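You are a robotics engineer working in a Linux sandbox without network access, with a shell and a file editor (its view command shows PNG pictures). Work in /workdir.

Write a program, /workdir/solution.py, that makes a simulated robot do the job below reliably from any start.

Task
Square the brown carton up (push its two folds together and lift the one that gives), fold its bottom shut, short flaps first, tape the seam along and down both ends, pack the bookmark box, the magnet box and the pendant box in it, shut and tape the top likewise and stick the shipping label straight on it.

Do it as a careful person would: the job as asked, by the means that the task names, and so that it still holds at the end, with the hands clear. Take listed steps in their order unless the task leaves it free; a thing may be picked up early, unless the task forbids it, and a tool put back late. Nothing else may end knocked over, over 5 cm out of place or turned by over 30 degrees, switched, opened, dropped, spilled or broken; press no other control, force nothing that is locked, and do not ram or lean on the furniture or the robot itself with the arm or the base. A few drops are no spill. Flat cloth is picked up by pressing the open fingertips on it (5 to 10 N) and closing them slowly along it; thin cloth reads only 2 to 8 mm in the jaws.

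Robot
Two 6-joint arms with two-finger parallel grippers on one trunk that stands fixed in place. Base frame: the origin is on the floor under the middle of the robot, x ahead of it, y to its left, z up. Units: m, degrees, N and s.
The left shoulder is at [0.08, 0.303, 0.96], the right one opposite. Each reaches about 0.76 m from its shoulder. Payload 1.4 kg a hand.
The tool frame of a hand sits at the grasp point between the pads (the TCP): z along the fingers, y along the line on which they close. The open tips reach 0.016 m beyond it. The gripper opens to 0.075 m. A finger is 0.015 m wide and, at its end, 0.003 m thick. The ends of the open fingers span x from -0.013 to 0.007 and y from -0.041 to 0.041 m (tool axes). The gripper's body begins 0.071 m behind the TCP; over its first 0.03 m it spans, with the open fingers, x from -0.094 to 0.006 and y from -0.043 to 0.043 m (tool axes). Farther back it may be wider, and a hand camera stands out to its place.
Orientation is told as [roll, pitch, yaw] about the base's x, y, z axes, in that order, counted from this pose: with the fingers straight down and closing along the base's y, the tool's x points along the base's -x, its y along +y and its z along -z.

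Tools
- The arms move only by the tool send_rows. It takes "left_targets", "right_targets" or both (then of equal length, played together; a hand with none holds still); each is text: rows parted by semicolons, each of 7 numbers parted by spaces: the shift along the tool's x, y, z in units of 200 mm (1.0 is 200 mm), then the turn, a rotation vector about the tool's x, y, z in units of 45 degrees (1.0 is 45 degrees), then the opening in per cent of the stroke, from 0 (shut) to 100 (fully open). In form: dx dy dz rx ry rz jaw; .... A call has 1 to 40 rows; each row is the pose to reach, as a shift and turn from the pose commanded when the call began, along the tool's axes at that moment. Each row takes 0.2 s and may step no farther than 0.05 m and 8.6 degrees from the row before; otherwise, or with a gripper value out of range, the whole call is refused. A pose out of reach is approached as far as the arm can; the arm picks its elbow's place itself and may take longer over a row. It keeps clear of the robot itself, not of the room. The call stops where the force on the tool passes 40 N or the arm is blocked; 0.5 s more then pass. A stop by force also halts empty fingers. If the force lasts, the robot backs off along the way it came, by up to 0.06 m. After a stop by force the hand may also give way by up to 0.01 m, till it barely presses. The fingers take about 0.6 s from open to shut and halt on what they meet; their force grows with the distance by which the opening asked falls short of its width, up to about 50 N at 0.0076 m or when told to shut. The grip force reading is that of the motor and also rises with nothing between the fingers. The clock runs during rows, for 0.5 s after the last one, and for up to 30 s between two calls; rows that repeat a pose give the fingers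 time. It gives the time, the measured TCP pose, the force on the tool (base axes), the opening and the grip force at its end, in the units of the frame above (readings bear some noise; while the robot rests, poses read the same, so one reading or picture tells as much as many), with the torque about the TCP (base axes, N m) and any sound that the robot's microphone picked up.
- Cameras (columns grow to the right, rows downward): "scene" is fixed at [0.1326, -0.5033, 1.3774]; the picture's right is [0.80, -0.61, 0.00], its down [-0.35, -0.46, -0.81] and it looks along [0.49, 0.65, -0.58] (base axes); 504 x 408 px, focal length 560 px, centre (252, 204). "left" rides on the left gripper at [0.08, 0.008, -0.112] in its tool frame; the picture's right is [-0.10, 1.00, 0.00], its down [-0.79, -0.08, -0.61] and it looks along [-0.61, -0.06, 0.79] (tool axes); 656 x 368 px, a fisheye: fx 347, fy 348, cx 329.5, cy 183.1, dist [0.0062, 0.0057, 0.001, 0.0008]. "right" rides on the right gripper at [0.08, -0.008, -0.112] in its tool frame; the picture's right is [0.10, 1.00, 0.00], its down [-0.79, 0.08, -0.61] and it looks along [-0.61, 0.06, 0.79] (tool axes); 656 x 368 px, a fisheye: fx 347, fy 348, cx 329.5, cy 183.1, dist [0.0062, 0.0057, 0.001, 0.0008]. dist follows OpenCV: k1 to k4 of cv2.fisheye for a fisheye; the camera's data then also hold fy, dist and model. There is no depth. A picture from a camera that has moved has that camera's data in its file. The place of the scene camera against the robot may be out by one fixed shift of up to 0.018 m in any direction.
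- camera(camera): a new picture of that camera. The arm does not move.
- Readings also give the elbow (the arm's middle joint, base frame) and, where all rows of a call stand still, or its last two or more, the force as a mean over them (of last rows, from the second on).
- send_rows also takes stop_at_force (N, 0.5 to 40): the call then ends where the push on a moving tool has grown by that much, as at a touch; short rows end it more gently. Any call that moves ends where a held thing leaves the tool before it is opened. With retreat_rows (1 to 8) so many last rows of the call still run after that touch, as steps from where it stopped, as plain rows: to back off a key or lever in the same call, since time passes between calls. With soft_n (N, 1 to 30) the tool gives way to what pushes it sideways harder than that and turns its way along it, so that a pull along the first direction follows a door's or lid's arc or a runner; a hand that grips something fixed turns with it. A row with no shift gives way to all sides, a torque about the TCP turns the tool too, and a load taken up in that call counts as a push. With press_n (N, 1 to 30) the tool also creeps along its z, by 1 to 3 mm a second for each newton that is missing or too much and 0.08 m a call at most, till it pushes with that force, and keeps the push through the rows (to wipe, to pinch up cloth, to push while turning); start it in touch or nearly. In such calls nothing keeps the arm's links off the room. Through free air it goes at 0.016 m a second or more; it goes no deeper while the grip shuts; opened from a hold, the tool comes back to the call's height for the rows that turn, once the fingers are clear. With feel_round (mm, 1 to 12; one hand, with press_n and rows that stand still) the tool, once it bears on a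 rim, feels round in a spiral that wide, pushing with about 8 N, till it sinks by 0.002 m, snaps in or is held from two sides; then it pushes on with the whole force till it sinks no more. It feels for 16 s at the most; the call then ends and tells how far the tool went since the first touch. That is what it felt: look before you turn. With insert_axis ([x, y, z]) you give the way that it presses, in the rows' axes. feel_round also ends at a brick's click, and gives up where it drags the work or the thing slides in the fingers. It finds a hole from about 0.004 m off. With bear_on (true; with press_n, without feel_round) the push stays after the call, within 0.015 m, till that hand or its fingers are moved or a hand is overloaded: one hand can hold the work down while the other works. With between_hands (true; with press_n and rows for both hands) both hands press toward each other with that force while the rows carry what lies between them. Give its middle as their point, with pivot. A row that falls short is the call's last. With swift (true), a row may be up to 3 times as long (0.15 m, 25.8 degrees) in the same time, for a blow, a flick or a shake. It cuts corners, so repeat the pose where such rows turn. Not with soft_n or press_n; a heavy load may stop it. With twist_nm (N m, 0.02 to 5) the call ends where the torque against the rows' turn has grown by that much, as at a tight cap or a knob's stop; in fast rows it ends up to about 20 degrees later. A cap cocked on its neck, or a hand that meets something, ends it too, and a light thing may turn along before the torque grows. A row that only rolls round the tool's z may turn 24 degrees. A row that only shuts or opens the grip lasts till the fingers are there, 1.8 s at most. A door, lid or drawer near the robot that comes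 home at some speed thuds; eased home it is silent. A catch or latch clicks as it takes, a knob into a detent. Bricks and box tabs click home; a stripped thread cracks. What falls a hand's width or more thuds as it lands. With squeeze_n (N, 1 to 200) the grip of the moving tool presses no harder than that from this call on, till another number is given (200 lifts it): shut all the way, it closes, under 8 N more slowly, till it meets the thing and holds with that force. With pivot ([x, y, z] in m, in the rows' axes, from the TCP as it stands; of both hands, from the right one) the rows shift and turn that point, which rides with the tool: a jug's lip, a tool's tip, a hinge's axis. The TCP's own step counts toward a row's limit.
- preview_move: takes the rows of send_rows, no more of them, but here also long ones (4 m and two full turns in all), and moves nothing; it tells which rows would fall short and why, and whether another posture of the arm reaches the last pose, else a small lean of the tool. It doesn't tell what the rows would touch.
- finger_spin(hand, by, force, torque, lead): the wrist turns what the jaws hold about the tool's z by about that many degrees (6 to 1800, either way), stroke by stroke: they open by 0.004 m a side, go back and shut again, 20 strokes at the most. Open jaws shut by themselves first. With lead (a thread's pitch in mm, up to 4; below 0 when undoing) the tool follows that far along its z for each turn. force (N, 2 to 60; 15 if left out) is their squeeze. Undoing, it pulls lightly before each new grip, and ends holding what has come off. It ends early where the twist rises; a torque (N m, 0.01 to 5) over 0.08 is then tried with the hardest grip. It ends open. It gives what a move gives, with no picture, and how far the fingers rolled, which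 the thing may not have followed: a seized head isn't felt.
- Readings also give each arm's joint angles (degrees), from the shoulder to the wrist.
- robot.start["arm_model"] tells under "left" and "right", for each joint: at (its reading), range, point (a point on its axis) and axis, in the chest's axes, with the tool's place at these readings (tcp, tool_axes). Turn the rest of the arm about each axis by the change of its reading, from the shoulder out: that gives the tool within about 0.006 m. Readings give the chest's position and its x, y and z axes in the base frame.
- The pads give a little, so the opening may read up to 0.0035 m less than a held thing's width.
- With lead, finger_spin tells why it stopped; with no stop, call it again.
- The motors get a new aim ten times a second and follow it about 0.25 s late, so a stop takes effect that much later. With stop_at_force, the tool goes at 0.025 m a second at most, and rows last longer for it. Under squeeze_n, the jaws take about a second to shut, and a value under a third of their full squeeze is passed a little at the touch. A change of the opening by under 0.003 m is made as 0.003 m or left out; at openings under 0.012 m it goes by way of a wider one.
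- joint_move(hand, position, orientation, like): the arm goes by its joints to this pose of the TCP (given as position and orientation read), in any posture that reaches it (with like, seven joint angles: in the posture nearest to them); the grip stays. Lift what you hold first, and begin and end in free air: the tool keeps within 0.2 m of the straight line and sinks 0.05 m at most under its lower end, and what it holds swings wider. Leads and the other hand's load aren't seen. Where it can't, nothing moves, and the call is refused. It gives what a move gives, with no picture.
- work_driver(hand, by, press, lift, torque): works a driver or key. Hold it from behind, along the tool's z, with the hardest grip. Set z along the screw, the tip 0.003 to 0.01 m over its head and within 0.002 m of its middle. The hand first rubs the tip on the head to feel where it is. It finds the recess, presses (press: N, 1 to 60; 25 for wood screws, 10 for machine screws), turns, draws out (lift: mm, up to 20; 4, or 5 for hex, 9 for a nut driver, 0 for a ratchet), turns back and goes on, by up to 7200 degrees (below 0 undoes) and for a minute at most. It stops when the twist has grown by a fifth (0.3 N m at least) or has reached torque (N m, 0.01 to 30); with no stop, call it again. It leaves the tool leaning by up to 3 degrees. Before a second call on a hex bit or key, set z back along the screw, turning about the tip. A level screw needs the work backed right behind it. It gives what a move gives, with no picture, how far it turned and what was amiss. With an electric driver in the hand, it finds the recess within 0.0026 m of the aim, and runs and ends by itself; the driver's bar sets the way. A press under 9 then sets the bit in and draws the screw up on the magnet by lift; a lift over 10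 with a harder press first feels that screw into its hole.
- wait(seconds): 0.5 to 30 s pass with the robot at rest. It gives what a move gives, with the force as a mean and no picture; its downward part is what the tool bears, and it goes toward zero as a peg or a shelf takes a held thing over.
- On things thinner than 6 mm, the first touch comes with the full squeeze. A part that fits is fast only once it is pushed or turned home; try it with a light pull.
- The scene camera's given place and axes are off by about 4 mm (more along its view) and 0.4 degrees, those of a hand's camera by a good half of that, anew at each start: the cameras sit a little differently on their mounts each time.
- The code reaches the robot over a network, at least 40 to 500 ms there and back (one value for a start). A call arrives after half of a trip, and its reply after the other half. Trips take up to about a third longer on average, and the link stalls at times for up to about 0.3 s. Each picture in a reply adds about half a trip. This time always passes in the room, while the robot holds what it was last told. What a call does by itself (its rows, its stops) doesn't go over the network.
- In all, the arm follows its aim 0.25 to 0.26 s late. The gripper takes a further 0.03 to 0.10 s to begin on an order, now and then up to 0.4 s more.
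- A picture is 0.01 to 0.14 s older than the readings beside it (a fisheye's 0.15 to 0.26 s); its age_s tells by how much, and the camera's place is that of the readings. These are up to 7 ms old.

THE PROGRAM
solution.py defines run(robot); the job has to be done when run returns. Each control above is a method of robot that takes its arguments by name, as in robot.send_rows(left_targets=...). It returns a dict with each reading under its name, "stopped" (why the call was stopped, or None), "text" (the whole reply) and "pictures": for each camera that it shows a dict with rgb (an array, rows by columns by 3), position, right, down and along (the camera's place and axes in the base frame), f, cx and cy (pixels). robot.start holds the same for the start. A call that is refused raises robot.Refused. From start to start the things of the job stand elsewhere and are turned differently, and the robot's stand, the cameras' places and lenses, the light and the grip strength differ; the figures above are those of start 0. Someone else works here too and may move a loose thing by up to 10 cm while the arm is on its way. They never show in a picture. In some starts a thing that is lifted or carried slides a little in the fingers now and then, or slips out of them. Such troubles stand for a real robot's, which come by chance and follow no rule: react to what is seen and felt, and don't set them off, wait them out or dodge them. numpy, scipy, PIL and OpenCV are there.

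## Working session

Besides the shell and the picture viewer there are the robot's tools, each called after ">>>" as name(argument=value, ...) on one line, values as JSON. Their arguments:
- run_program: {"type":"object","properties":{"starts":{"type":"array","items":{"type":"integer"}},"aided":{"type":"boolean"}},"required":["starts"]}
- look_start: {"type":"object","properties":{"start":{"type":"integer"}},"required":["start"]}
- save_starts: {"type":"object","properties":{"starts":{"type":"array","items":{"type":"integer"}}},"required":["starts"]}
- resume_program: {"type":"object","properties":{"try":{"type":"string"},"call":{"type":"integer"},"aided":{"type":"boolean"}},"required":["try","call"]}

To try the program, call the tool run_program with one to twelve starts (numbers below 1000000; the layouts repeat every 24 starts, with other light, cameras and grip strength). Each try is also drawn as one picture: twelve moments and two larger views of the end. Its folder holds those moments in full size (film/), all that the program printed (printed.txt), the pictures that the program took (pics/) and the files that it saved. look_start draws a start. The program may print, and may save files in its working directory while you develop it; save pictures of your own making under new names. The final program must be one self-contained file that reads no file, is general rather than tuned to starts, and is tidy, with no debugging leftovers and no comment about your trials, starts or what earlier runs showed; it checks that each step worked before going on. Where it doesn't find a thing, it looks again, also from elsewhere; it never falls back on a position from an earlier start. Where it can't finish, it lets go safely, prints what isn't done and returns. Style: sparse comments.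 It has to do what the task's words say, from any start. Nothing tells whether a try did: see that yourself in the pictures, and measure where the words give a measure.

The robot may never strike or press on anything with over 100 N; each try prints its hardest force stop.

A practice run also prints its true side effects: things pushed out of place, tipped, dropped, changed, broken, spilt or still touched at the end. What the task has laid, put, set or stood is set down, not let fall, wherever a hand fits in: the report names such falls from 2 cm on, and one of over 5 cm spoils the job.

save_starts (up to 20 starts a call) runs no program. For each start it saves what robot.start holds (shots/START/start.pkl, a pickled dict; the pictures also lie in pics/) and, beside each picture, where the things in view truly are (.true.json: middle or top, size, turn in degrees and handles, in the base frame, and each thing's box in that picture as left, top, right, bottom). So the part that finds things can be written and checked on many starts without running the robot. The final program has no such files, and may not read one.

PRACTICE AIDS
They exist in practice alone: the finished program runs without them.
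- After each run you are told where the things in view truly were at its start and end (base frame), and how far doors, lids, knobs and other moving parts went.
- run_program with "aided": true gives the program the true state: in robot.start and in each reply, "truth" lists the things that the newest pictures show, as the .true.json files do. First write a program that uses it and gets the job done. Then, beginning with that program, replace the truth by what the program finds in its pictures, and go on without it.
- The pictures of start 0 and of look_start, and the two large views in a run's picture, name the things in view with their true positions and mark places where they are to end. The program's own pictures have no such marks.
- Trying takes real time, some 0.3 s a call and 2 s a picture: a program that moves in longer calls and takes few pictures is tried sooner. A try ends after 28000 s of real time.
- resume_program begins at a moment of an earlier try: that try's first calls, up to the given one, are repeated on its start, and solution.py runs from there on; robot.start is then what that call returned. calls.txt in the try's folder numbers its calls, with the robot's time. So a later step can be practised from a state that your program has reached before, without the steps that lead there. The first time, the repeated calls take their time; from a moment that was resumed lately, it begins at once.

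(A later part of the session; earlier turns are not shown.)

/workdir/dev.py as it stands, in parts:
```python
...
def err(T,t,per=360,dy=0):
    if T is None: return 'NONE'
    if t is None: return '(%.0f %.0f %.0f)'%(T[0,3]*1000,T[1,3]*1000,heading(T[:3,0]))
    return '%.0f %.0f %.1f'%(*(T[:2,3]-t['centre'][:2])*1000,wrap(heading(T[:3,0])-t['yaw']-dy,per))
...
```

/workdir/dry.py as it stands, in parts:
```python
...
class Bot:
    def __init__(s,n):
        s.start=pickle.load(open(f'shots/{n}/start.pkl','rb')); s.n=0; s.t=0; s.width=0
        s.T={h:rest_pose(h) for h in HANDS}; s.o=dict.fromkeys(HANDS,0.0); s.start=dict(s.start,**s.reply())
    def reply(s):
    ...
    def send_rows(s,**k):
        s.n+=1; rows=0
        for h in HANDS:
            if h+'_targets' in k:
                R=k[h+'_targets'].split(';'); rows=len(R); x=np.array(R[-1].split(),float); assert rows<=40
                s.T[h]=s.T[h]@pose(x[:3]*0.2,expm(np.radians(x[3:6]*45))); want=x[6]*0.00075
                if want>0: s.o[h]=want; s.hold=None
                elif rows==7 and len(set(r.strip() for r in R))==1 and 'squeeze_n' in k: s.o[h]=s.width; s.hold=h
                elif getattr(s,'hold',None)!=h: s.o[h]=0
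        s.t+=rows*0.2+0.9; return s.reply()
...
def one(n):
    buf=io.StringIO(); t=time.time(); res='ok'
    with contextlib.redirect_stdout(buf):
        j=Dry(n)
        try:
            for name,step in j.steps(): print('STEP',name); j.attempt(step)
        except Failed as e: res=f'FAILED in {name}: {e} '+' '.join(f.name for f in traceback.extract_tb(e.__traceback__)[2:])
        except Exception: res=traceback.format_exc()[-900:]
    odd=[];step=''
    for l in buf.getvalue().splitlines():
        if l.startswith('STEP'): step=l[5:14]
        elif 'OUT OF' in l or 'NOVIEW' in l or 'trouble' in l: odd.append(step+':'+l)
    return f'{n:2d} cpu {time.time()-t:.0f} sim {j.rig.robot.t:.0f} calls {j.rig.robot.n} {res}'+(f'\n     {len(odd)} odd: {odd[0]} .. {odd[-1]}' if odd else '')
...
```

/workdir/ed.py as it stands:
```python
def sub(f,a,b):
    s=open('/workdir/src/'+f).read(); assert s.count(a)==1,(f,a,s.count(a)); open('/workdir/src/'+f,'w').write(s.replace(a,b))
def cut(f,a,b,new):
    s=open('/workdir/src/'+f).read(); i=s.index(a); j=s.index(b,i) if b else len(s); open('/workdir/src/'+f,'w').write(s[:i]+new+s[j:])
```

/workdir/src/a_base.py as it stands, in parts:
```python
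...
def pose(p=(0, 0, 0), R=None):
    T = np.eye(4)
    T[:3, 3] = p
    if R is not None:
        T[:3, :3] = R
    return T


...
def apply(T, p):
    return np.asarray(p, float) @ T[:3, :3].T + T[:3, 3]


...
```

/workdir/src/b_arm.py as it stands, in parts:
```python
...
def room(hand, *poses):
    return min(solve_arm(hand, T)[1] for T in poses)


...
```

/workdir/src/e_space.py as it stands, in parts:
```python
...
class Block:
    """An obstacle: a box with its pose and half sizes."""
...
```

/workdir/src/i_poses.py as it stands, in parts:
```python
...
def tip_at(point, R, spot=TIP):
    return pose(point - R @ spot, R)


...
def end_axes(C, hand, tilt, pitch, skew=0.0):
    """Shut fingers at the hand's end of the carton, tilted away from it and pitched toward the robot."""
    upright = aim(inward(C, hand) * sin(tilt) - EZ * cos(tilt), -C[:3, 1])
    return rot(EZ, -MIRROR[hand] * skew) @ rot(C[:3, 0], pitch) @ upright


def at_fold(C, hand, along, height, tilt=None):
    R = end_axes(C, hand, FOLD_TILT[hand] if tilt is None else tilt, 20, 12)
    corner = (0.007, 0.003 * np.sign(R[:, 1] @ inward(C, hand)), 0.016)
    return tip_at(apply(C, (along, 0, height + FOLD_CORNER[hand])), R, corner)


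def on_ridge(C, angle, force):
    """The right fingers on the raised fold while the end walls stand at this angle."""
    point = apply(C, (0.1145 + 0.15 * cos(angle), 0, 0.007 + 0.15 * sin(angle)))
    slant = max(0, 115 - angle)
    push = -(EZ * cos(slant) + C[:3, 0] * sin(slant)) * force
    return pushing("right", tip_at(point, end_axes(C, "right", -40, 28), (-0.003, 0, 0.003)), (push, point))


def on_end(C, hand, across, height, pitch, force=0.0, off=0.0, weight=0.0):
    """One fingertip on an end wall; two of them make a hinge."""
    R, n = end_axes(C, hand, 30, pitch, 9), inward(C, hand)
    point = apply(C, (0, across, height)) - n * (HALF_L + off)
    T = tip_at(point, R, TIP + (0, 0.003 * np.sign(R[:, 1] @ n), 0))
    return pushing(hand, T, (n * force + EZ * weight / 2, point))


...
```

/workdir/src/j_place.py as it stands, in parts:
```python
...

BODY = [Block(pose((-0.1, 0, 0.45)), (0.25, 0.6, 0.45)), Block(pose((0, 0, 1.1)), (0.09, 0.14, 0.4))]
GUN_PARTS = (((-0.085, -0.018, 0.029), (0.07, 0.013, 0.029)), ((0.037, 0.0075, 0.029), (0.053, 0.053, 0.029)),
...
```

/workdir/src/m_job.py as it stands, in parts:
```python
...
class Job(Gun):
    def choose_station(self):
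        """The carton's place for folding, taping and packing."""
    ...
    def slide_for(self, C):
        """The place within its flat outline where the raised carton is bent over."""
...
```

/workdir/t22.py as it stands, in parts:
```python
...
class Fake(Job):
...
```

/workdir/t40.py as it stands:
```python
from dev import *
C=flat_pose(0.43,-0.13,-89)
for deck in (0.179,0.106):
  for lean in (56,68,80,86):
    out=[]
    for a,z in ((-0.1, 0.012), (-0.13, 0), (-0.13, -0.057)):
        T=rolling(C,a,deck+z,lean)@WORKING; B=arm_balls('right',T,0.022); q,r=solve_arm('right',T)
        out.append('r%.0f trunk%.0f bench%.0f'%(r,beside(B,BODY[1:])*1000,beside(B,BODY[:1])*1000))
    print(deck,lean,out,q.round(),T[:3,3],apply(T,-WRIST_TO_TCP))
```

```bash
cd /workdir && python3 - <<'E'
from ed import *
sub('j_place.py',"Block(pose((0, 0, 1.1)), (0.09, 0.14, 0.4))","Block(pose((-0.05, 0, 1.1)), (0.09, 0.1, 0.4))")
E
python3 t40.py | cut -c1-110; time python3 dry.py
```

```text
0.179 56 ['r24 trunk52 bench53', 'r22 trunk49 bench49', 'r22 trunk48 bench45'] [ 67.  48.  84. -42. 156. -56.]
0.179 68 ['r22 trunk49 bench47', 'r21 trunk45 bench43', 'r21 trunk47 bench38'] [ 68.  58.  74. -42. 157. -68.]
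0.179 80 ['r22 trunk46 bench42', 'r20 trunk45 bench36', 'r20 trunk43 bench31'] [ 69.  68.  66. -44. 158. -80.]
0.179 86 ['r21 trunk47 bench39', 'r20 trunk43 bench33', 'r20 trunk42 bench27'] [ 69.  73.  62. -44. 158. -86.]
0.106 56 ['r24 trunk53 bench48', 'r22 trunk48 bench44', 'r22 trunk50 bench39'] [ 67.  57.  85. -52. 156. -56.]
0.106 68 ['r22 trunk49 bench42', 'r21 trunk47 bench37', 'r21 trunk46 bench31'] [ 68.  68.  73. -51. 157. -68.]
0.106 80 ['r22 trunk48 bench35', 'r20 trunk43 bench29', 'r20 trunk42 bench21'] [ 69.  79.  60. -50. 158. -80.]
0.106 86 ['r21 trunk46 bench31', 'r20 trunk42 bench25', 'r20 trunk42 bench16'] [ 69.  85.  54. -49. 158. -86.]
 0 cpu 31 sim 266 calls 102  ~~~~~~~~~^^^^^^
  File "/workdir/src/m_job.py", line 376, in attempt
    self.recover()
    ~~~~~~~~~~~~^^
  File "/workdir/src/m_job.py", line 366, in recover
    self.gun = self.hunt(find_gun, "tape gun", below)
               ~~~~~~~~~^^^^^^^^^^^^^^^^^^^^^^^^^^^^^
  File "/workdir/src/j_place.py", line 151, in hunt
    found = finder(new) if new else None
            ~~~~~~^^^^^
  File "/workdir/src/g_things.py", line 110, in find_gun
    T, score = search(views, "red", TABLE + 0.048, stencil, 0.18, np.arange(-180, 180, 5), near, spread)
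               ~~~~~~^^^^^^^^^^^^^^^^^^^^^^^^^^^^^^^^^^^^^^^^^^^^^^^^^^^^^^^^^^^^^^^^^^^^^^^^^^^^^^^^^^^
  File "/workdir/src/f_fit.py", line 25, in search
    image, seen, cells = level_map(views, [v.field(colour, 5) for v in views], z, low, high)
                                           ^^^^^^^
AttributeError: 'V' object has no attribute 'field'

     39 odd: squaring :OUT OF REACH right [ 38.  67.  24.  72. 122.  22.] .. squaring :OUT OF REACH right [ 38.  53.  28.  79. 117.  18.]
 1 cpu 25 sim 260 calls 101  ~~~~~~~~~^^^^^^
  File "/workdir/src/m_job.py", line 376, in attempt
    self.recover()
    ~~~~~~~~~~~~^^
  File "/workdir/src/m_job.py", line 366, in recover
    self.gun = self.hunt(find_gun, "tape gun", below)
               ~~~~~~~~~^^^^^^^^^^^^^^^^^^^^^^^^^^^^^
  File "/workdir/src/j_place.py", line 151, in hunt
    found = finder(new) if new else None
            ~~~~~~^^^^^
  File "/workdir/src/g_things.py", line 110, in find_gun
    T, score = search(views, "red", TABLE + 0.048, stencil, 0.18, np.arange(-180, 180, 5), near, spread)
               ~~~~~~^^^^^^^^^^^^^^^^^^^^^^^^^^^^^^^^^^^^^^^^^^^^^^^^^^^^^^^^^^^^^^^^^^^^^^^^^^^^^^^^^^^
  File "/workdir/src/f_fit.py", line 25, in search
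    image, seen, cells = level_map(views, [v.field(colour, 5) for v in views], z, low, high)
                                           ^^^^^^^
AttributeError: 'V' object has no attribute 'field'

 2 cpu 23 sim 241 calls 91  ~~~~~~~~~^^^^^^
  File "/workdir/src/m_job.py", line 376, in attempt
    self.recover()
    ~~~~~~~~~~~~^^
  File "/workdir/src/m_job.py", line 366, in recover
    self.gun = self.hunt(find_gun, "tape gun", below)
               ~~~~~~~~~^^^^^^^^^^^^^^^^^^^^^^^^^^^^^
  File "/workdir/src/j_place.py", line 151, in hunt
    found = finder(new) if new else None
            ~~~~~~^^^^^
  File "/workdir/src/g_things.py", line 110, in find_gun
    T, score = search(views, "red", TABLE + 0.048, stencil, 0.18, np.arange(-180, 180, 5), near, spread)
               ~~~~~~^^^^^^^^^^^^^^^^^^^^^^^^^^^^^^^^^^^^^^^^^^^^^^^^^^^^^^^^^^^^^^^^^^^^^^^^^^^^^^^^^^^
  File "/workdir/src/f_fit.py", line 25, in search
    image, seen, cells = level_map(views, [v.field(colour, 5) for v in views], z, low, high)
                                           ^^^^^^^
AttributeError: 'V' object has no attribute 'field'

 3 cpu 25 sim 263 calls 101  ~~~~~~~~~^^^^^^
  File "/workdir/src/m_job.py", line 376, in attempt
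    self.recover()
    ~~~~~~~~~~~~^^
  File "/workdir/src/m_job.py", line 366, in recover
    self.gun = self.hunt(find_gun, "tape gun", below)
               ~~~~~~~~~^^^^^^^^^^^^^^^^^^^^^^^^^^^^^
  File "/workdir/src/j_place.py", line 151, in hunt
    found = finder(new) if new else None
            ~~~~~~^^^^^
  File "/workdir/src/g_things.py", line 110, in find_gun
    T, score = search(views, "red", TABLE + 0.048, stencil, 0.18, np.arange(-180, 180, 5), near, spread)
               ~~~~~~^^^^^^^^^^^^^^^^^^^^^^^^^^^^^^^^^^^^^^^^^^^^^^^^^^^^^^^^^^^^^^^^^^^^^^^^^^^^^^^^^^^
  File "/workdir/src/f_fit.py", line 25, in search
    image, seen, cells = level_map(views, [v.field(colour, 5) for v in views], z, low, high)
                                           ^^^^^^^
AttributeError: 'V' object has no attribute 'field'

 4 cpu 27 sim 266 calls 101  ~~~~~~~~~^^^^^^
  File "/workdir/src/m_job.py", line 376, in attempt
    self.recover()
    ~~~~~~~~~~~~^^
  File "/workdir/src/m_job.py", line 366, in recover
    self.gun = self.hunt(find_gun, "tape gun", below)
               ~~~~~~~~~^^^^^^^^^^^^^^^^^^^^^^^^^^^^^
  File "/workdir/src/j_place.py", line 151, in hunt
    found = finder(new) if new else None
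            ~~~~~~^^^^^
  File "/workdir/src/g_things.py", line 110, in find_gun
    T, score = search(views, "red", TABLE + 0.048, stencil, 0.18, np.arange(-180, 180, 5), near, spread)
               ~~~~~~^^^^^^^^^^^^^^^^^^^^^^^^^^^^^^^^^^^^^^^^^^^^^^^^^^^^^^^^^^^^^^^^^^^^^^^^^^^^^^^^^^^
  File "/workdir/src/f_fit.py", line 25, in search
    image, seen, cells = level_map(views, [v.field(colour, 5) for v in views], z, low, high)
                                           ^^^^^^^
AttributeError: 'V' object has no attribute 'field'

     9 odd: squaring :OUT OF REACH left [16. 71. 16. 70. 56.  4.] .. squaring :OUT OF REACH left [16. 65. 24. 70. 53.  3.]
 5 cpu 30 sim 69 calls 34 FAILED in squaring the carton up: the left arm does not get through square raise_fold travel
     31 odd: squaring :OUT OF REACH left [  8.  73.  23.  70.  60. -13.] .. squaring :  travel trouble left None (0.07735458313167201, 12.743749937538727)
 6 cpu 28 sim 261 calls 101  ~~~~~~~~~^^^^^^
  File "/workdir/src/m_job.py", line 376, in attempt
    self.recover()
    ~~~~~~~~~~~~^^
  File "/workdir/src/m_job.py", line 366, in recover
    self.gun = self.hunt(find_gun, "tape gun", below)
               ~~~~~~~~~^^^^^^^^^^^^^^^^^^^^^^^^^^^^^
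  File "/workdir/src/j_place.py", line 151, in hunt
    found = finder(new) if new else None
            ~~~~~~^^^^^
  File "/workdir/src/g_things.py", line 110, in find_gun
    T, score = search(views, "red", TABLE + 0.048, stencil, 0.18, np.arange(-180, 180, 5), near, spread)
               ~~~~~~^^^^^^^^^^^^^^^^^^^^^^^^^^^^^^^^^^^^^^^^^^^^^^^^^^^^^^^^^^^^^^^^^^^^^^^^^^^^^^^^^^^
  File "/workdir/src/f_fit.py", line 25, in search
    image, seen, cells = level_map(views, [v.field(colour, 5) for v in views], z, low, high)
                                           ^^^^^^^
AttributeError: 'V' object has no attribute 'field'

 7 cpu 28 sim 263 calls 101  ~~~~~~~~~^^^^^^
  File "/workdir/src/m_job.py", line 376, in attempt
    self.recover()
    ~~~~~~~~~~~~^^
  File "/workdir/src/m_job.py", line 366, in recover
    self.gun = self.hunt(find_gun, "tape gun", below)
               ~~~~~~~~~^^^^^^^^^^^^^^^^^^^^^^^^^^^^^
  File "/workdir/src/j_place.py", line 151, in hunt
    found = finder(new) if new else None
            ~~~~~~^^^^^
  File "/workdir/src/g_things.py", line 110, in find_gun
    T, score = search(views, "red", TABLE + 0.048, stencil, 0.18, np.arange(-180, 180, 5), near, spread)
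               ~~~~~~^^^^^^^^^^^^^^^^^^^^^^^^^^^^^^^^^^^^^^^^^^^^^^^^^^^^^^^^^^^^^^^^^^^^^^^^^^^^^^^^^^^
  File "/workdir/src/f_fit.py", line 25, in search
    image, seen, cells = level_map(views, [v.field(colour, 5) for v in views], z, low, high)
                                           ^^^^^^^
AttributeError: 'V' object has no attribute 'field'

 8 cpu 28 sim 263 calls 101  ~~~~~~~~~^^^^^^
  File "/workdir/src/m_job.py", line 376, in attempt
    self.recover()
    ~~~~~~~~~~~~^^
  File "/workdir/src/m_job.py", line 366, in recover
    self.gun = self.hunt(find_gun, "tape gun", below)
               ~~~~~~~~~^^^^^^^^^^^^^^^^^^^^^^^^^^^^^
  File "/workdir/src/j_place.py", line 151, in hunt
    found = finder(new) if new else None
            ~~~~~~^^^^^
  File "/workdir/src/g_things.py", line 110, in find_gun
    T, score = search(views, "red", TABLE + 0.048, stencil, 0.18, np.arange(-180, 180, 5), near, spread)
               ~~~~~~^^^^^^^^^^^^^^^^^^^^^^^^^^^^^^^^^^^^^^^^^^^^^^^^^^^^^^^^^^^^^^^^^^^^^^^^^^^^^^^^^^^
  File "/workdir/src/f_fit.py", line 25, in search
    image, seen, cells = level_map(views, [v.field(colour, 5) for v in views], z, low, high)
                                           ^^^^^^^
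AttributeError: 'V' object has no attribute 'field'

 9 cpu 28 sim 255 calls 101  ~~~~~~~~~^^^^^^
  File "/workdir/src/m_job.py", line 376, in attempt
    self.recover()
    ~~~~~~~~~~~~^^
  File "/workdir/src/m_job.py", line 366, in recover
    self.gun = self.hunt(find_gun, "tape gun", below)
               ~~~~~~~~~^^^^^^^^^^^^^^^^^^^^^^^^^^^^^
  File "/workdir/src/j_place.py", line 151, in hunt
    found = finder(new) if new else None
            ~~~~~~^^^^^
  File "/workdir/src/g_things.py", line 110, in find_gun
    T, score = search(views, "red", TABLE + 0.048, stencil, 0.18, np.arange(-180, 180, 5), near, spread)
               ~~~~~~^^^^^^^^^^^^^^^^^^^^^^^^^^^^^^^^^^^^^^^^^^^^^^^^^^^^^^^^^^^^^^^^^^^^^^^^^^^^^^^^^^^
  File "/workdir/src/f_fit.py", line 25, in search
    image, seen, cells = level_map(views, [v.field(colour, 5) for v in views], z, low, high)
                                           ^^^^^^^
AttributeError: 'V' object has no attribute 'field'

10 cpu 27 sim 262 calls 102  ~~~~~~~~~^^^^^^
  File "/workdir/src/m_job.py", line 376, in attempt
    self.recover()
    ~~~~~~~~~~~~^^
  File "/workdir/src/m_job.py", line 366, in recover
    self.gun = self.hunt(find_gun, "tape gun", below)
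               ~~~~~~~~~^^^^^^^^^^^^^^^^^^^^^^^^^^^^^
  File "/workdir/src/j_place.py", line 151, in hunt
    found = finder(new) if new else None
            ~~~~~~^^^^^
  File "/workdir/src/g_things.py", line 110, in find_gun
    T, score = search(views, "red", TABLE + 0.048, stencil, 0.18, np.arange(-180, 180, 5), near, spread)
               ~~~~~~^^^^^^^^^^^^^^^^^^^^^^^^^^^^^^^^^^^^^^^^^^^^^^^^^^^^^^^^^^^^^^^^^^^^^^^^^^^^^^^^^^^
  File "/workdir/src/f_fit.py", line 25, in search
    image, seen, cells = level_map(views, [v.field(colour, 5) for v in views], z, low, high)
                                           ^^^^^^^
AttributeError: 'V' object has no attribute 'field'

11 cpu 31 sim 284 calls 111  ~~~~~~~~~^^^^^^
  File "/workdir/src/m_job.py", line 376, in attempt
    self.recover()
    ~~~~~~~~~~~~^^
  File "/workdir/src/m_job.py", line 366, in recover
    self.gun = self.hunt(find_gun, "tape gun", below)
               ~~~~~~~~~^^^^^^^^^^^^^^^^^^^^^^^^^^^^^
  File "/workdir/src/j_place.py", line 151, in hunt
    found = finder(new) if new else None
            ~~~~~~^^^^^
  File "/workdir/src/g_things.py", line 110, in find_gun
    T, score = search(views, "red", TABLE + 0.048, stencil, 0.18, np.arange(-180, 180, 5), near, spread)
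               ~~~~~~^^^^^^^^^^^^^^^^^^^^^^^^^^^^^^^^^^^^^^^^^^^^^^^^^^^^^^^^^^^^^^^^^^^^^^^^^^^^^^^^^^^
  File "/workdir/src/f_fit.py", line 25, in search
    image, seen, cells = level_map(views, [v.field(colour, 5) for v in views], z, low, high)
                                           ^^^^^^^
AttributeError: 'V' object has no attribute 'field'

12 cpu 30 sim 266 calls 101  ~~~~~~~~~^^^^^^
  File "/workdir/src/m_job.py", line 376, in attempt
    self.recover()
    ~~~~~~~~~~~~^^
  File "/workdir/src/m_job.py", line 366, in recover
    self.gun = self.hunt(find_gun, "tape gun", below)
               ~~~~~~~~~^^^^^^^^^^^^^^^^^^^^^^^^^^^^^
  File "/workdir/src/j_place.py", line 151, in hunt
    found = finder(new) if new else None
            ~~~~~~^^^^^
  File "/workdir/src/g_things.py", line 110, in find_gun
    T, score = search(views, "red", TABLE + 0.048, stencil, 0.18, np.arange(-180, 180, 5), near, spread)
               ~~~~~~^^^^^^^^^^^^^^^^^^^^^^^^^^^^^^^^^^^^^^^^^^^^^^^^^^^^^^^^^^^^^^^^^^^^^^^^^^^^^^^^^^^
  File "/workdir/src/f_fit.py", line 25, in search
    image, seen, cells = level_map(views, [v.field(colour, 5) for v in views], z, low, high)
                                           ^^^^^^^
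AttributeError: 'V' object has no attribute 'field'

13 cpu 31 sim 275 calls 109  ~~~~~~~~~^^^^^^
  File "/workdir/src/m_job.py", line 376, in attempt
    self.recover()
    ~~~~~~~~~~~~^^
  File "/workdir/src/m_job.py", line 366, in recover
    self.gun = self.hunt(find_gun, "tape gun", below)
               ~~~~~~~~~^^^^^^^^^^^^^^^^^^^^^^^^^^^^^
  File "/workdir/src/j_place.py", line 151, in hunt
    found = finder(new) if new else None
            ~~~~~~^^^^^
  File "/workdir/src/g_things.py", line 110, in find_gun
    T, score = search(views, "red", TABLE + 0.048, stencil, 0.18, np.arange(-180, 180, 5), near, spread)
               ~~~~~~^^^^^^^^^^^^^^^^^^^^^^^^^^^^^^^^^^^^^^^^^^^^^^^^^^^^^^^^^^^^^^^^^^^^^^^^^^^^^^^^^^^
  File "/workdir/src/f_fit.py", line 25, in search
    image, seen, cells = level_map(views, [v.field(colour, 5) for v in views], z, low, high)
                                           ^^^^^^^
AttributeError: 'V' object has no attribute 'field'

14 cpu 31 sim 286 calls 111  ~~~~~~~~~^^^^^^
  File "/workdir/src/m_job.py", line 376, in attempt
    self.recover()
    ~~~~~~~~~~~~^^
  File "/workdir/src/m_job.py", line 366, in recover
    self.gun = self.hunt(find_gun, "tape gun", below)
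               ~~~~~~~~~^^^^^^^^^^^^^^^^^^^^^^^^^^^^^
  File "/workdir/src/j_place.py", line 151, in hunt
    found = finder(new) if new else None
            ~~~~~~^^^^^
  File "/workdir/src/g_things.py", line 110, in find_gun
    T, score = search(views, "red", TABLE + 0.048, stencil, 0.18, np.arange(-180, 180, 5), near, spread)
               ~~~~~~^^^^^^^^^^^^^^^^^^^^^^^^^^^^^^^^^^^^^^^^^^^^^^^^^^^^^^^^^^^^^^^^^^^^^^^^^^^^^^^^^^^
  File "/workdir/src/f_fit.py", line 25, in search
    image, seen, cells = level_map(views, [v.field(colour, 5) for v in views], z, low, high)
                                           ^^^^^^^
AttributeError: 'V' object has no attribute 'field'

15 cpu 28 sim 268 calls 101  ~~~~~~~~~^^^^^^
  File "/workdir/src/m_job.py", line 376, in attempt
    self.recover()
    ~~~~~~~~~~~~^^
  File "/workdir/src/m_job.py", line 366, in recover
    self.gun = self.hunt(find_gun, "tape gun", below)
               ~~~~~~~~~^^^^^^^^^^^^^^^^^^^^^^^^^^^^^
  File "/workdir/src/j_place.py", line 151, in hunt
    found = finder(new) if new else None
            ~~~~~~^^^^^
  File "/workdir/src/g_things.py", line 110, in find_gun
    T, score = search(views, "red", TABLE + 0.048, stencil, 0.18, np.arange(-180, 180, 5), near, spread)
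               ~~~~~~^^^^^^^^^^^^^^^^^^^^^^^^^^^^^^^^^^^^^^^^^^^^^^^^^^^^^^^^^^^^^^^^^^^^^^^^^^^^^^^^^^^
  File "/workdir/src/f_fit.py", line 25, in search
    image, seen, cells = level_map(views, [v.field(colour, 5) for v in views], z, low, high)
                                           ^^^^^^^
AttributeError: 'V' object has no attribute 'field'

16 cpu 29 sim 262 calls 100  ~~~~~~~~~^^^^^^
  File "/workdir/src/m_job.py", line 376, in attempt
    self.recover()
    ~~~~~~~~~~~~^^
  File "/workdir/src/m_job.py", line 366, in recover
    self.gun = self.hunt(find_gun, "tape gun", below)
               ~~~~~~~~~^^^^^^^^^^^^^^^^^^^^^^^^^^^^^
  File "/workdir/src/j_place.py", line 151, in hunt
    found = finder(new) if new else None
            ~~~~~~^^^^^
  File "/workdir/src/g_things.py", line 110, in find_gun
    T, score = search(views, "red", TABLE + 0.048, stencil, 0.18, np.arange(-180, 180, 5), near, spread)
               ~~~~~~^^^^^^^^^^^^^^^^^^^^^^^^^^^^^^^^^^^^^^^^^^^^^^^^^^^^^^^^^^^^^^^^^^^^^^^^^^^^^^^^^^^
  File "/workdir/src/f_fit.py", line 25, in search
    image, seen, cells = level_map(views, [v.field(colour, 5) for v in views], z, low, high)
                                           ^^^^^^^
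AttributeError: 'V' object has no attribute 'field'

     10 odd: squaring :OUT OF REACH right [ 28.  57.  52.  89. 132.  69.] .. squaring :OUT OF REACH right [ 28.  56.  54.  89. 133.  68.]
17 cpu 16 sim 52 calls 23 FAILED in squaring the carton up: the left arm does not get through square raise_fold travel
     61 odd: squaring :OUT OF REACH left [34. 11. 27. 52. 54. 27.] .. squaring :  travel trouble left None (0.10618308792771819, 12.743795982163931)
18 cpu 28 sim 261 calls 101  ~~~~~~~~~^^^^^^
  File "/workdir/src/m_job.py", line 376, in attempt
    self.recover()
    ~~~~~~~~~~~~^^
  File "/workdir/src/m_job.py", line 366, in recover
    self.gun = self.hunt(find_gun, "tape gun", below)
               ~~~~~~~~~^^^^^^^^^^^^^^^^^^^^^^^^^^^^^
  File "/workdir/src/j_place.py", line 151, in hunt
    found = finder(new) if new else None
            ~~~~~~^^^^^
  File "/workdir/src/g_things.py", line 110, in find_gun
    T, score = search(views, "red", TABLE + 0.048, stencil, 0.18, np.arange(-180, 180, 5), near, spread)
               ~~~~~~^^^^^^^^^^^^^^^^^^^^^^^^^^^^^^^^^^^^^^^^^^^^^^^^^^^^^^^^^^^^^^^^^^^^^^^^^^^^^^^^^^^
  File "/workdir/src/f_fit.py", line 25, in search
    image, seen, cells = level_map(views, [v.field(colour, 5) for v in views], z, low, high)
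                                           ^^^^^^^
AttributeError: 'V' object has no attribute 'field'

19 cpu 34 sim 260 calls 102  ~~~~~~~~~^^^^^^
  File "/workdir/src/m_job.py", line 376, in attempt
    self.recover()
    ~~~~~~~~~~~~^^
  File "/workdir/src/m_job.py", line 366, in recover
    self.gun = self.hunt(find_gun, "tape gun", below)
               ~~~~~~~~~^^^^^^^^^^^^^^^^^^^^^^^^^^^^^
  File "/workdir/src/j_place.py", line 151, in hunt
    found = finder(new) if new else None
            ~~~~~~^^^^^
  File "/workdir/src/g_things.py", line 110, in find_gun
    T, score = search(views, "red", TABLE + 0.048, stencil, 0.18, np.arange(-180, 180, 5), near, spread)
               ~~~~~~^^^^^^^^^^^^^^^^^^^^^^^^^^^^^^^^^^^^^^^^^^^^^^^^^^^^^^^^^^^^^^^^^^^^^^^^^^^^^^^^^^^
  File "/workdir/src/f_fit.py", line 25, in search
    image, seen, cells = level_map(views, [v.field(colour, 5) for v in views], z, low, high)
                                           ^^^^^^^
AttributeError: 'V' object has no attribute 'field'

20 cpu 31 sim 266 calls 101  ~~~~~~~~~^^^^^^
  File "/workdir/src/m_job.py", line 376, in attempt
    self.recover()
    ~~~~~~~~~~~~^^
  File "/workdir/src/m_job.py", line 366, in recover
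    self.gun = self.hunt(find_gun, "tape gun", below)
               ~~~~~~~~~^^^^^^^^^^^^^^^^^^^^^^^^^^^^^
  File "/workdir/src/j_place.py", line 151, in hunt
    found = finder(new) if new else None
            ~~~~~~^^^^^
  File "/workdir/src/g_things.py", line 110, in find_gun
    T, score = search(views, "red", TABLE + 0.048, stencil, 0.18, np.arange(-180, 180, 5), near, spread)
               ~~~~~~^^^^^^^^^^^^^^^^^^^^^^^^^^^^^^^^^^^^^^^^^^^^^^^^^^^^^^^^^^^^^^^^^^^^^^^^^^^^^^^^^^^
  File "/workdir/src/f_fit.py", line 25, in search
    image, seen, cells = level_map(views, [v.field(colour, 5) for v in views], z, low, high)
                                           ^^^^^^^
AttributeError: 'V' object has no attribute 'field'

21 cpu 29 sim 291 calls 112  ~~~~~~~~~^^^^^^
  File "/workdir/src/m_job.py", line 376, in attempt
    self.recover()
    ~~~~~~~~~~~~^^
  File "/workdir/src/m_job.py", line 366, in recover
    self.gun = self.hunt(find_gun, "tape gun", below)
               ~~~~~~~~~^^^^^^^^^^^^^^^^^^^^^^^^^^^^^
  File "/workdir/src/j_place.py", line 151, in hunt
    found = finder(new) if new else None
            ~~~~~~^^^^^
  File "/workdir/src/g_things.py", line 110, in find_gun
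    T, score = search(views, "red", TABLE + 0.048, stencil, 0.18, np.arange(-180, 180, 5), near, spread)
               ~~~~~~^^^^^^^^^^^^^^^^^^^^^^^^^^^^^^^^^^^^^^^^^^^^^^^^^^^^^^^^^^^^^^^^^^^^^^^^^^^^^^^^^^^
  File "/workdir/src/f_fit.py", line 25, in search
    image, seen, cells = level_map(views, [v.field(colour, 5) for v in views], z, low, high)
                                           ^^^^^^^
AttributeError: 'V' object has no attribute 'field'

     16 odd: standing :OUT OF REACH right [ -2. -44. 156.  34.  70.  11.] .. standing :OUT OF REACH right [  2. -43. 162.  18.  79.  33.]
22 cpu 3 sim 0 calls 0 FAILED in making room: there is no place to work on the carton make_room choose_station
23 cpu 23 sim 236 calls 91  ~~~~~~~~~^^^^^^
  File "/workdir/src/m_job.py", line 376, in attempt
    self.recover()
    ~~~~~~~~~~~~^^
  File "/workdir/src/m_job.py", line 366, in recover
    self.gun = self.hunt(find_gun, "tape gun", below)
               ~~~~~~~~~^^^^^^^^^^^^^^^^^^^^^^^^^^^^^
  File "/workdir/src/j_place.py", line 151, in hunt
    found = finder(new) if new else None
            ~~~~~~^^^^^
  File "/workdir/src/g_things.py", line 110, in find_gun
    T, score = search(views, "red", TABLE + 0.048, stencil, 0.18, np.arange(-180, 180, 5), near, spread)
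               ~~~~~~^^^^^^^^^^^^^^^^^^^^^^^^^^^^^^^^^^^^^^^^^^^^^^^^^^^^^^^^^^^^^^^^^^^^^^^^^^^^^^^^^^^
  File "/workdir/src/f_fit.py", line 25, in search
    image, seen, cells = level_map(views, [v.field(colour, 5) for v in views], z, low, high)
                                           ^^^^^^^
AttributeError: 'V' object has no attribute 'field'

real	5m34.486s
user	10m37.187s
sys	0m0.274s
```

```bash
cd /workdir && python3 - <<'E'
s=open('dry.py').read()
s=s.replace("s.o[h]=want; s.hold=None","s.o[h]=want; s.hold.discard(h)").replace("s.hold=h","s.hold.add(h)").replace("getattr(s,'hold',None)!=h","h not in s.hold").replace("s.width=0\n","s.width=0; s.hold=set()\n")
s=s.replace("res=traceback.format_exc()[-900:]","res=' '.join(f'{f.name}:{f.lineno}' for f in traceback.extract_tb(sys.exc_info()[2])[2:])+' '+repr(sys.exc_info()[1])")
open('dry.py','w').write(s)
E
cat > t41.py <<'E'
src=open('t22.py').read().split('def job')[0]; exec(src)
for n in range(24):
    j=Fake(n); C=j.carton
    try: j.choose_station()
    except Failed: pass
    D=j.slide_for(C); out=[]
    for pitch in (20,28,36):
        def af(C,h,a,z,tilt=None):
            R=end_axes(C,h,FOLD_TILT[h] if tilt is None else tilt,pitch,12); return tip_at(apply(C,(a,0,z)),R)
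        l=room('left',af(C,'left',-0.121,0.05),af(C,'left',-0.121,0),af(D,'left',-0.11,0.012,35))
        r=room('right',af(C,'right',0.276,0.05),af(C,'right',0.276,0),*[af(C,'right',0.11+0.15*cos(a),0.15*sin(a)) for a in (30,60,86)],af(D,'right',0.12,0.15))
        out.append('%4.0f %4.0f'%(l,r))
    t=D@pose((0,-0.036,0))
    print('%2d'%n,'%-16s'%err(C,None),' | '.join(out),'| ridge %4.0f'%room('right',*[on_ridge(D,a,6) for a in (88,110,134)]),'leave %4.0f'%room('left',at_fold(D,'left',-0.17,0.1,35),at_fold(D,'left',-0.26,0.16,35)),'hinge',[round(room(h,*[on_end(t,h,0,z,30) for z in (HALF_W,0.17)])) for h in HANDS])
E
python3 t41.py
```

```text
 0 (449 169 -68)      33   23 |   26   41 |   20   54 | ridge  -40 leave   42 hinge [33, 57]
 1 (359 -75 -83)      35   50 |   31   42 |   27   33 | ridge   35 leave   38 hinge [43, 30]
 2 (387 -99 -88)      48   52 |   42   43 |   38   35 | ridge   30 leave   49 hinge [47, 29]
 3 (396 -34 -89)      43   46 |   37   37 |   31   29 | ridge   28 leave   53 hinge [48, 30]
 4 (505 -85 -114)     26   35 |   43   28 |   55   21 | ridge    1 leave  -17 hinge [46, 23]
 5 (515 29 -123)      -2   24 |   28   20 |   44   17 | ridge  -41 leave  -40 hinge [50, 24]
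 6 (463 -2 -78)       47   44 |   42   57 |   37   60 | ridge   32 leave   55 hinge [56, 55]
 7 (463 -38 -65)      43   18 |   40   38 |   38   52 | ridge   46 leave   41 hinge [54, 41]
 8 (376 -109 -71)     39   43 |   38   54 |   37   48 | ridge   44 leave   32 hinge [47, 46]
 9 (534 -167 -93)     30   44 |   41   57 |   49   57 | ridge   29 leave   35 hinge [39, 56]
10 (495 -102 -81)     68   41 |   63   55 |   58   55 | ridge   36 leave   66 hinge [69, 53]
11 (435 -55 -90)      55   56 |   49   47 |   43   39 | ridge   21 leave   61 hinge [52, 36]
12 (435 -5 -90)       51   52 |   44   43 |   38   35 | ridge   19 leave   61 hinge [51, 35]
13 (418 -168 -98)     65   53 |   68   45 |   61   36 | ridge   32 leave   64 hinge [68, 31]
14 (395 -93 -96)      55   41 |   49   33 |   43   25 | ridge   28 leave   63 hinge [56, 24]
15 (369 -98 -69)      36   40 |   34   51 |   34   48 | ridge   45 leave   32 hinge [44, 43]
16 (505 -60 -111)     37   38 |   51   30 |   62   23 | ridge   -3 leave    8 hinge [53, 26]
17 (494 -137 -126)   -25   20 |    4   13 |   30    7 | ridge    1 leave  -48 hinge [26, 10]
18 (446 -99 -74)      52   40 |   49   53 |   46   52 | ridge   44 leave   46 hinge [58, 49]
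19 (435 -5 -90)       51   52 |   44   43 |   38   35 | ridge   19 leave   61 hinge [51, 35]
20 (482 -3 -90)       64   54 |   56   55 |   49   47 | ridge   13 leave   61 hinge [61, 47]
21 (408 -71 -117)     61    7 |   62   -4 |   62  -15 | ridge    7 leave   42 hinge [63, -17]
22 (375 -382 -135)   -65   42 |  -51   34 |  -38   27 | ridge   35 leave  -81 hinge [-45, 22]
23 (471 -139 -85)     66   45 |   66   57 |   61   54 | ridge   41 leave   68 hinge [66, 53]
```

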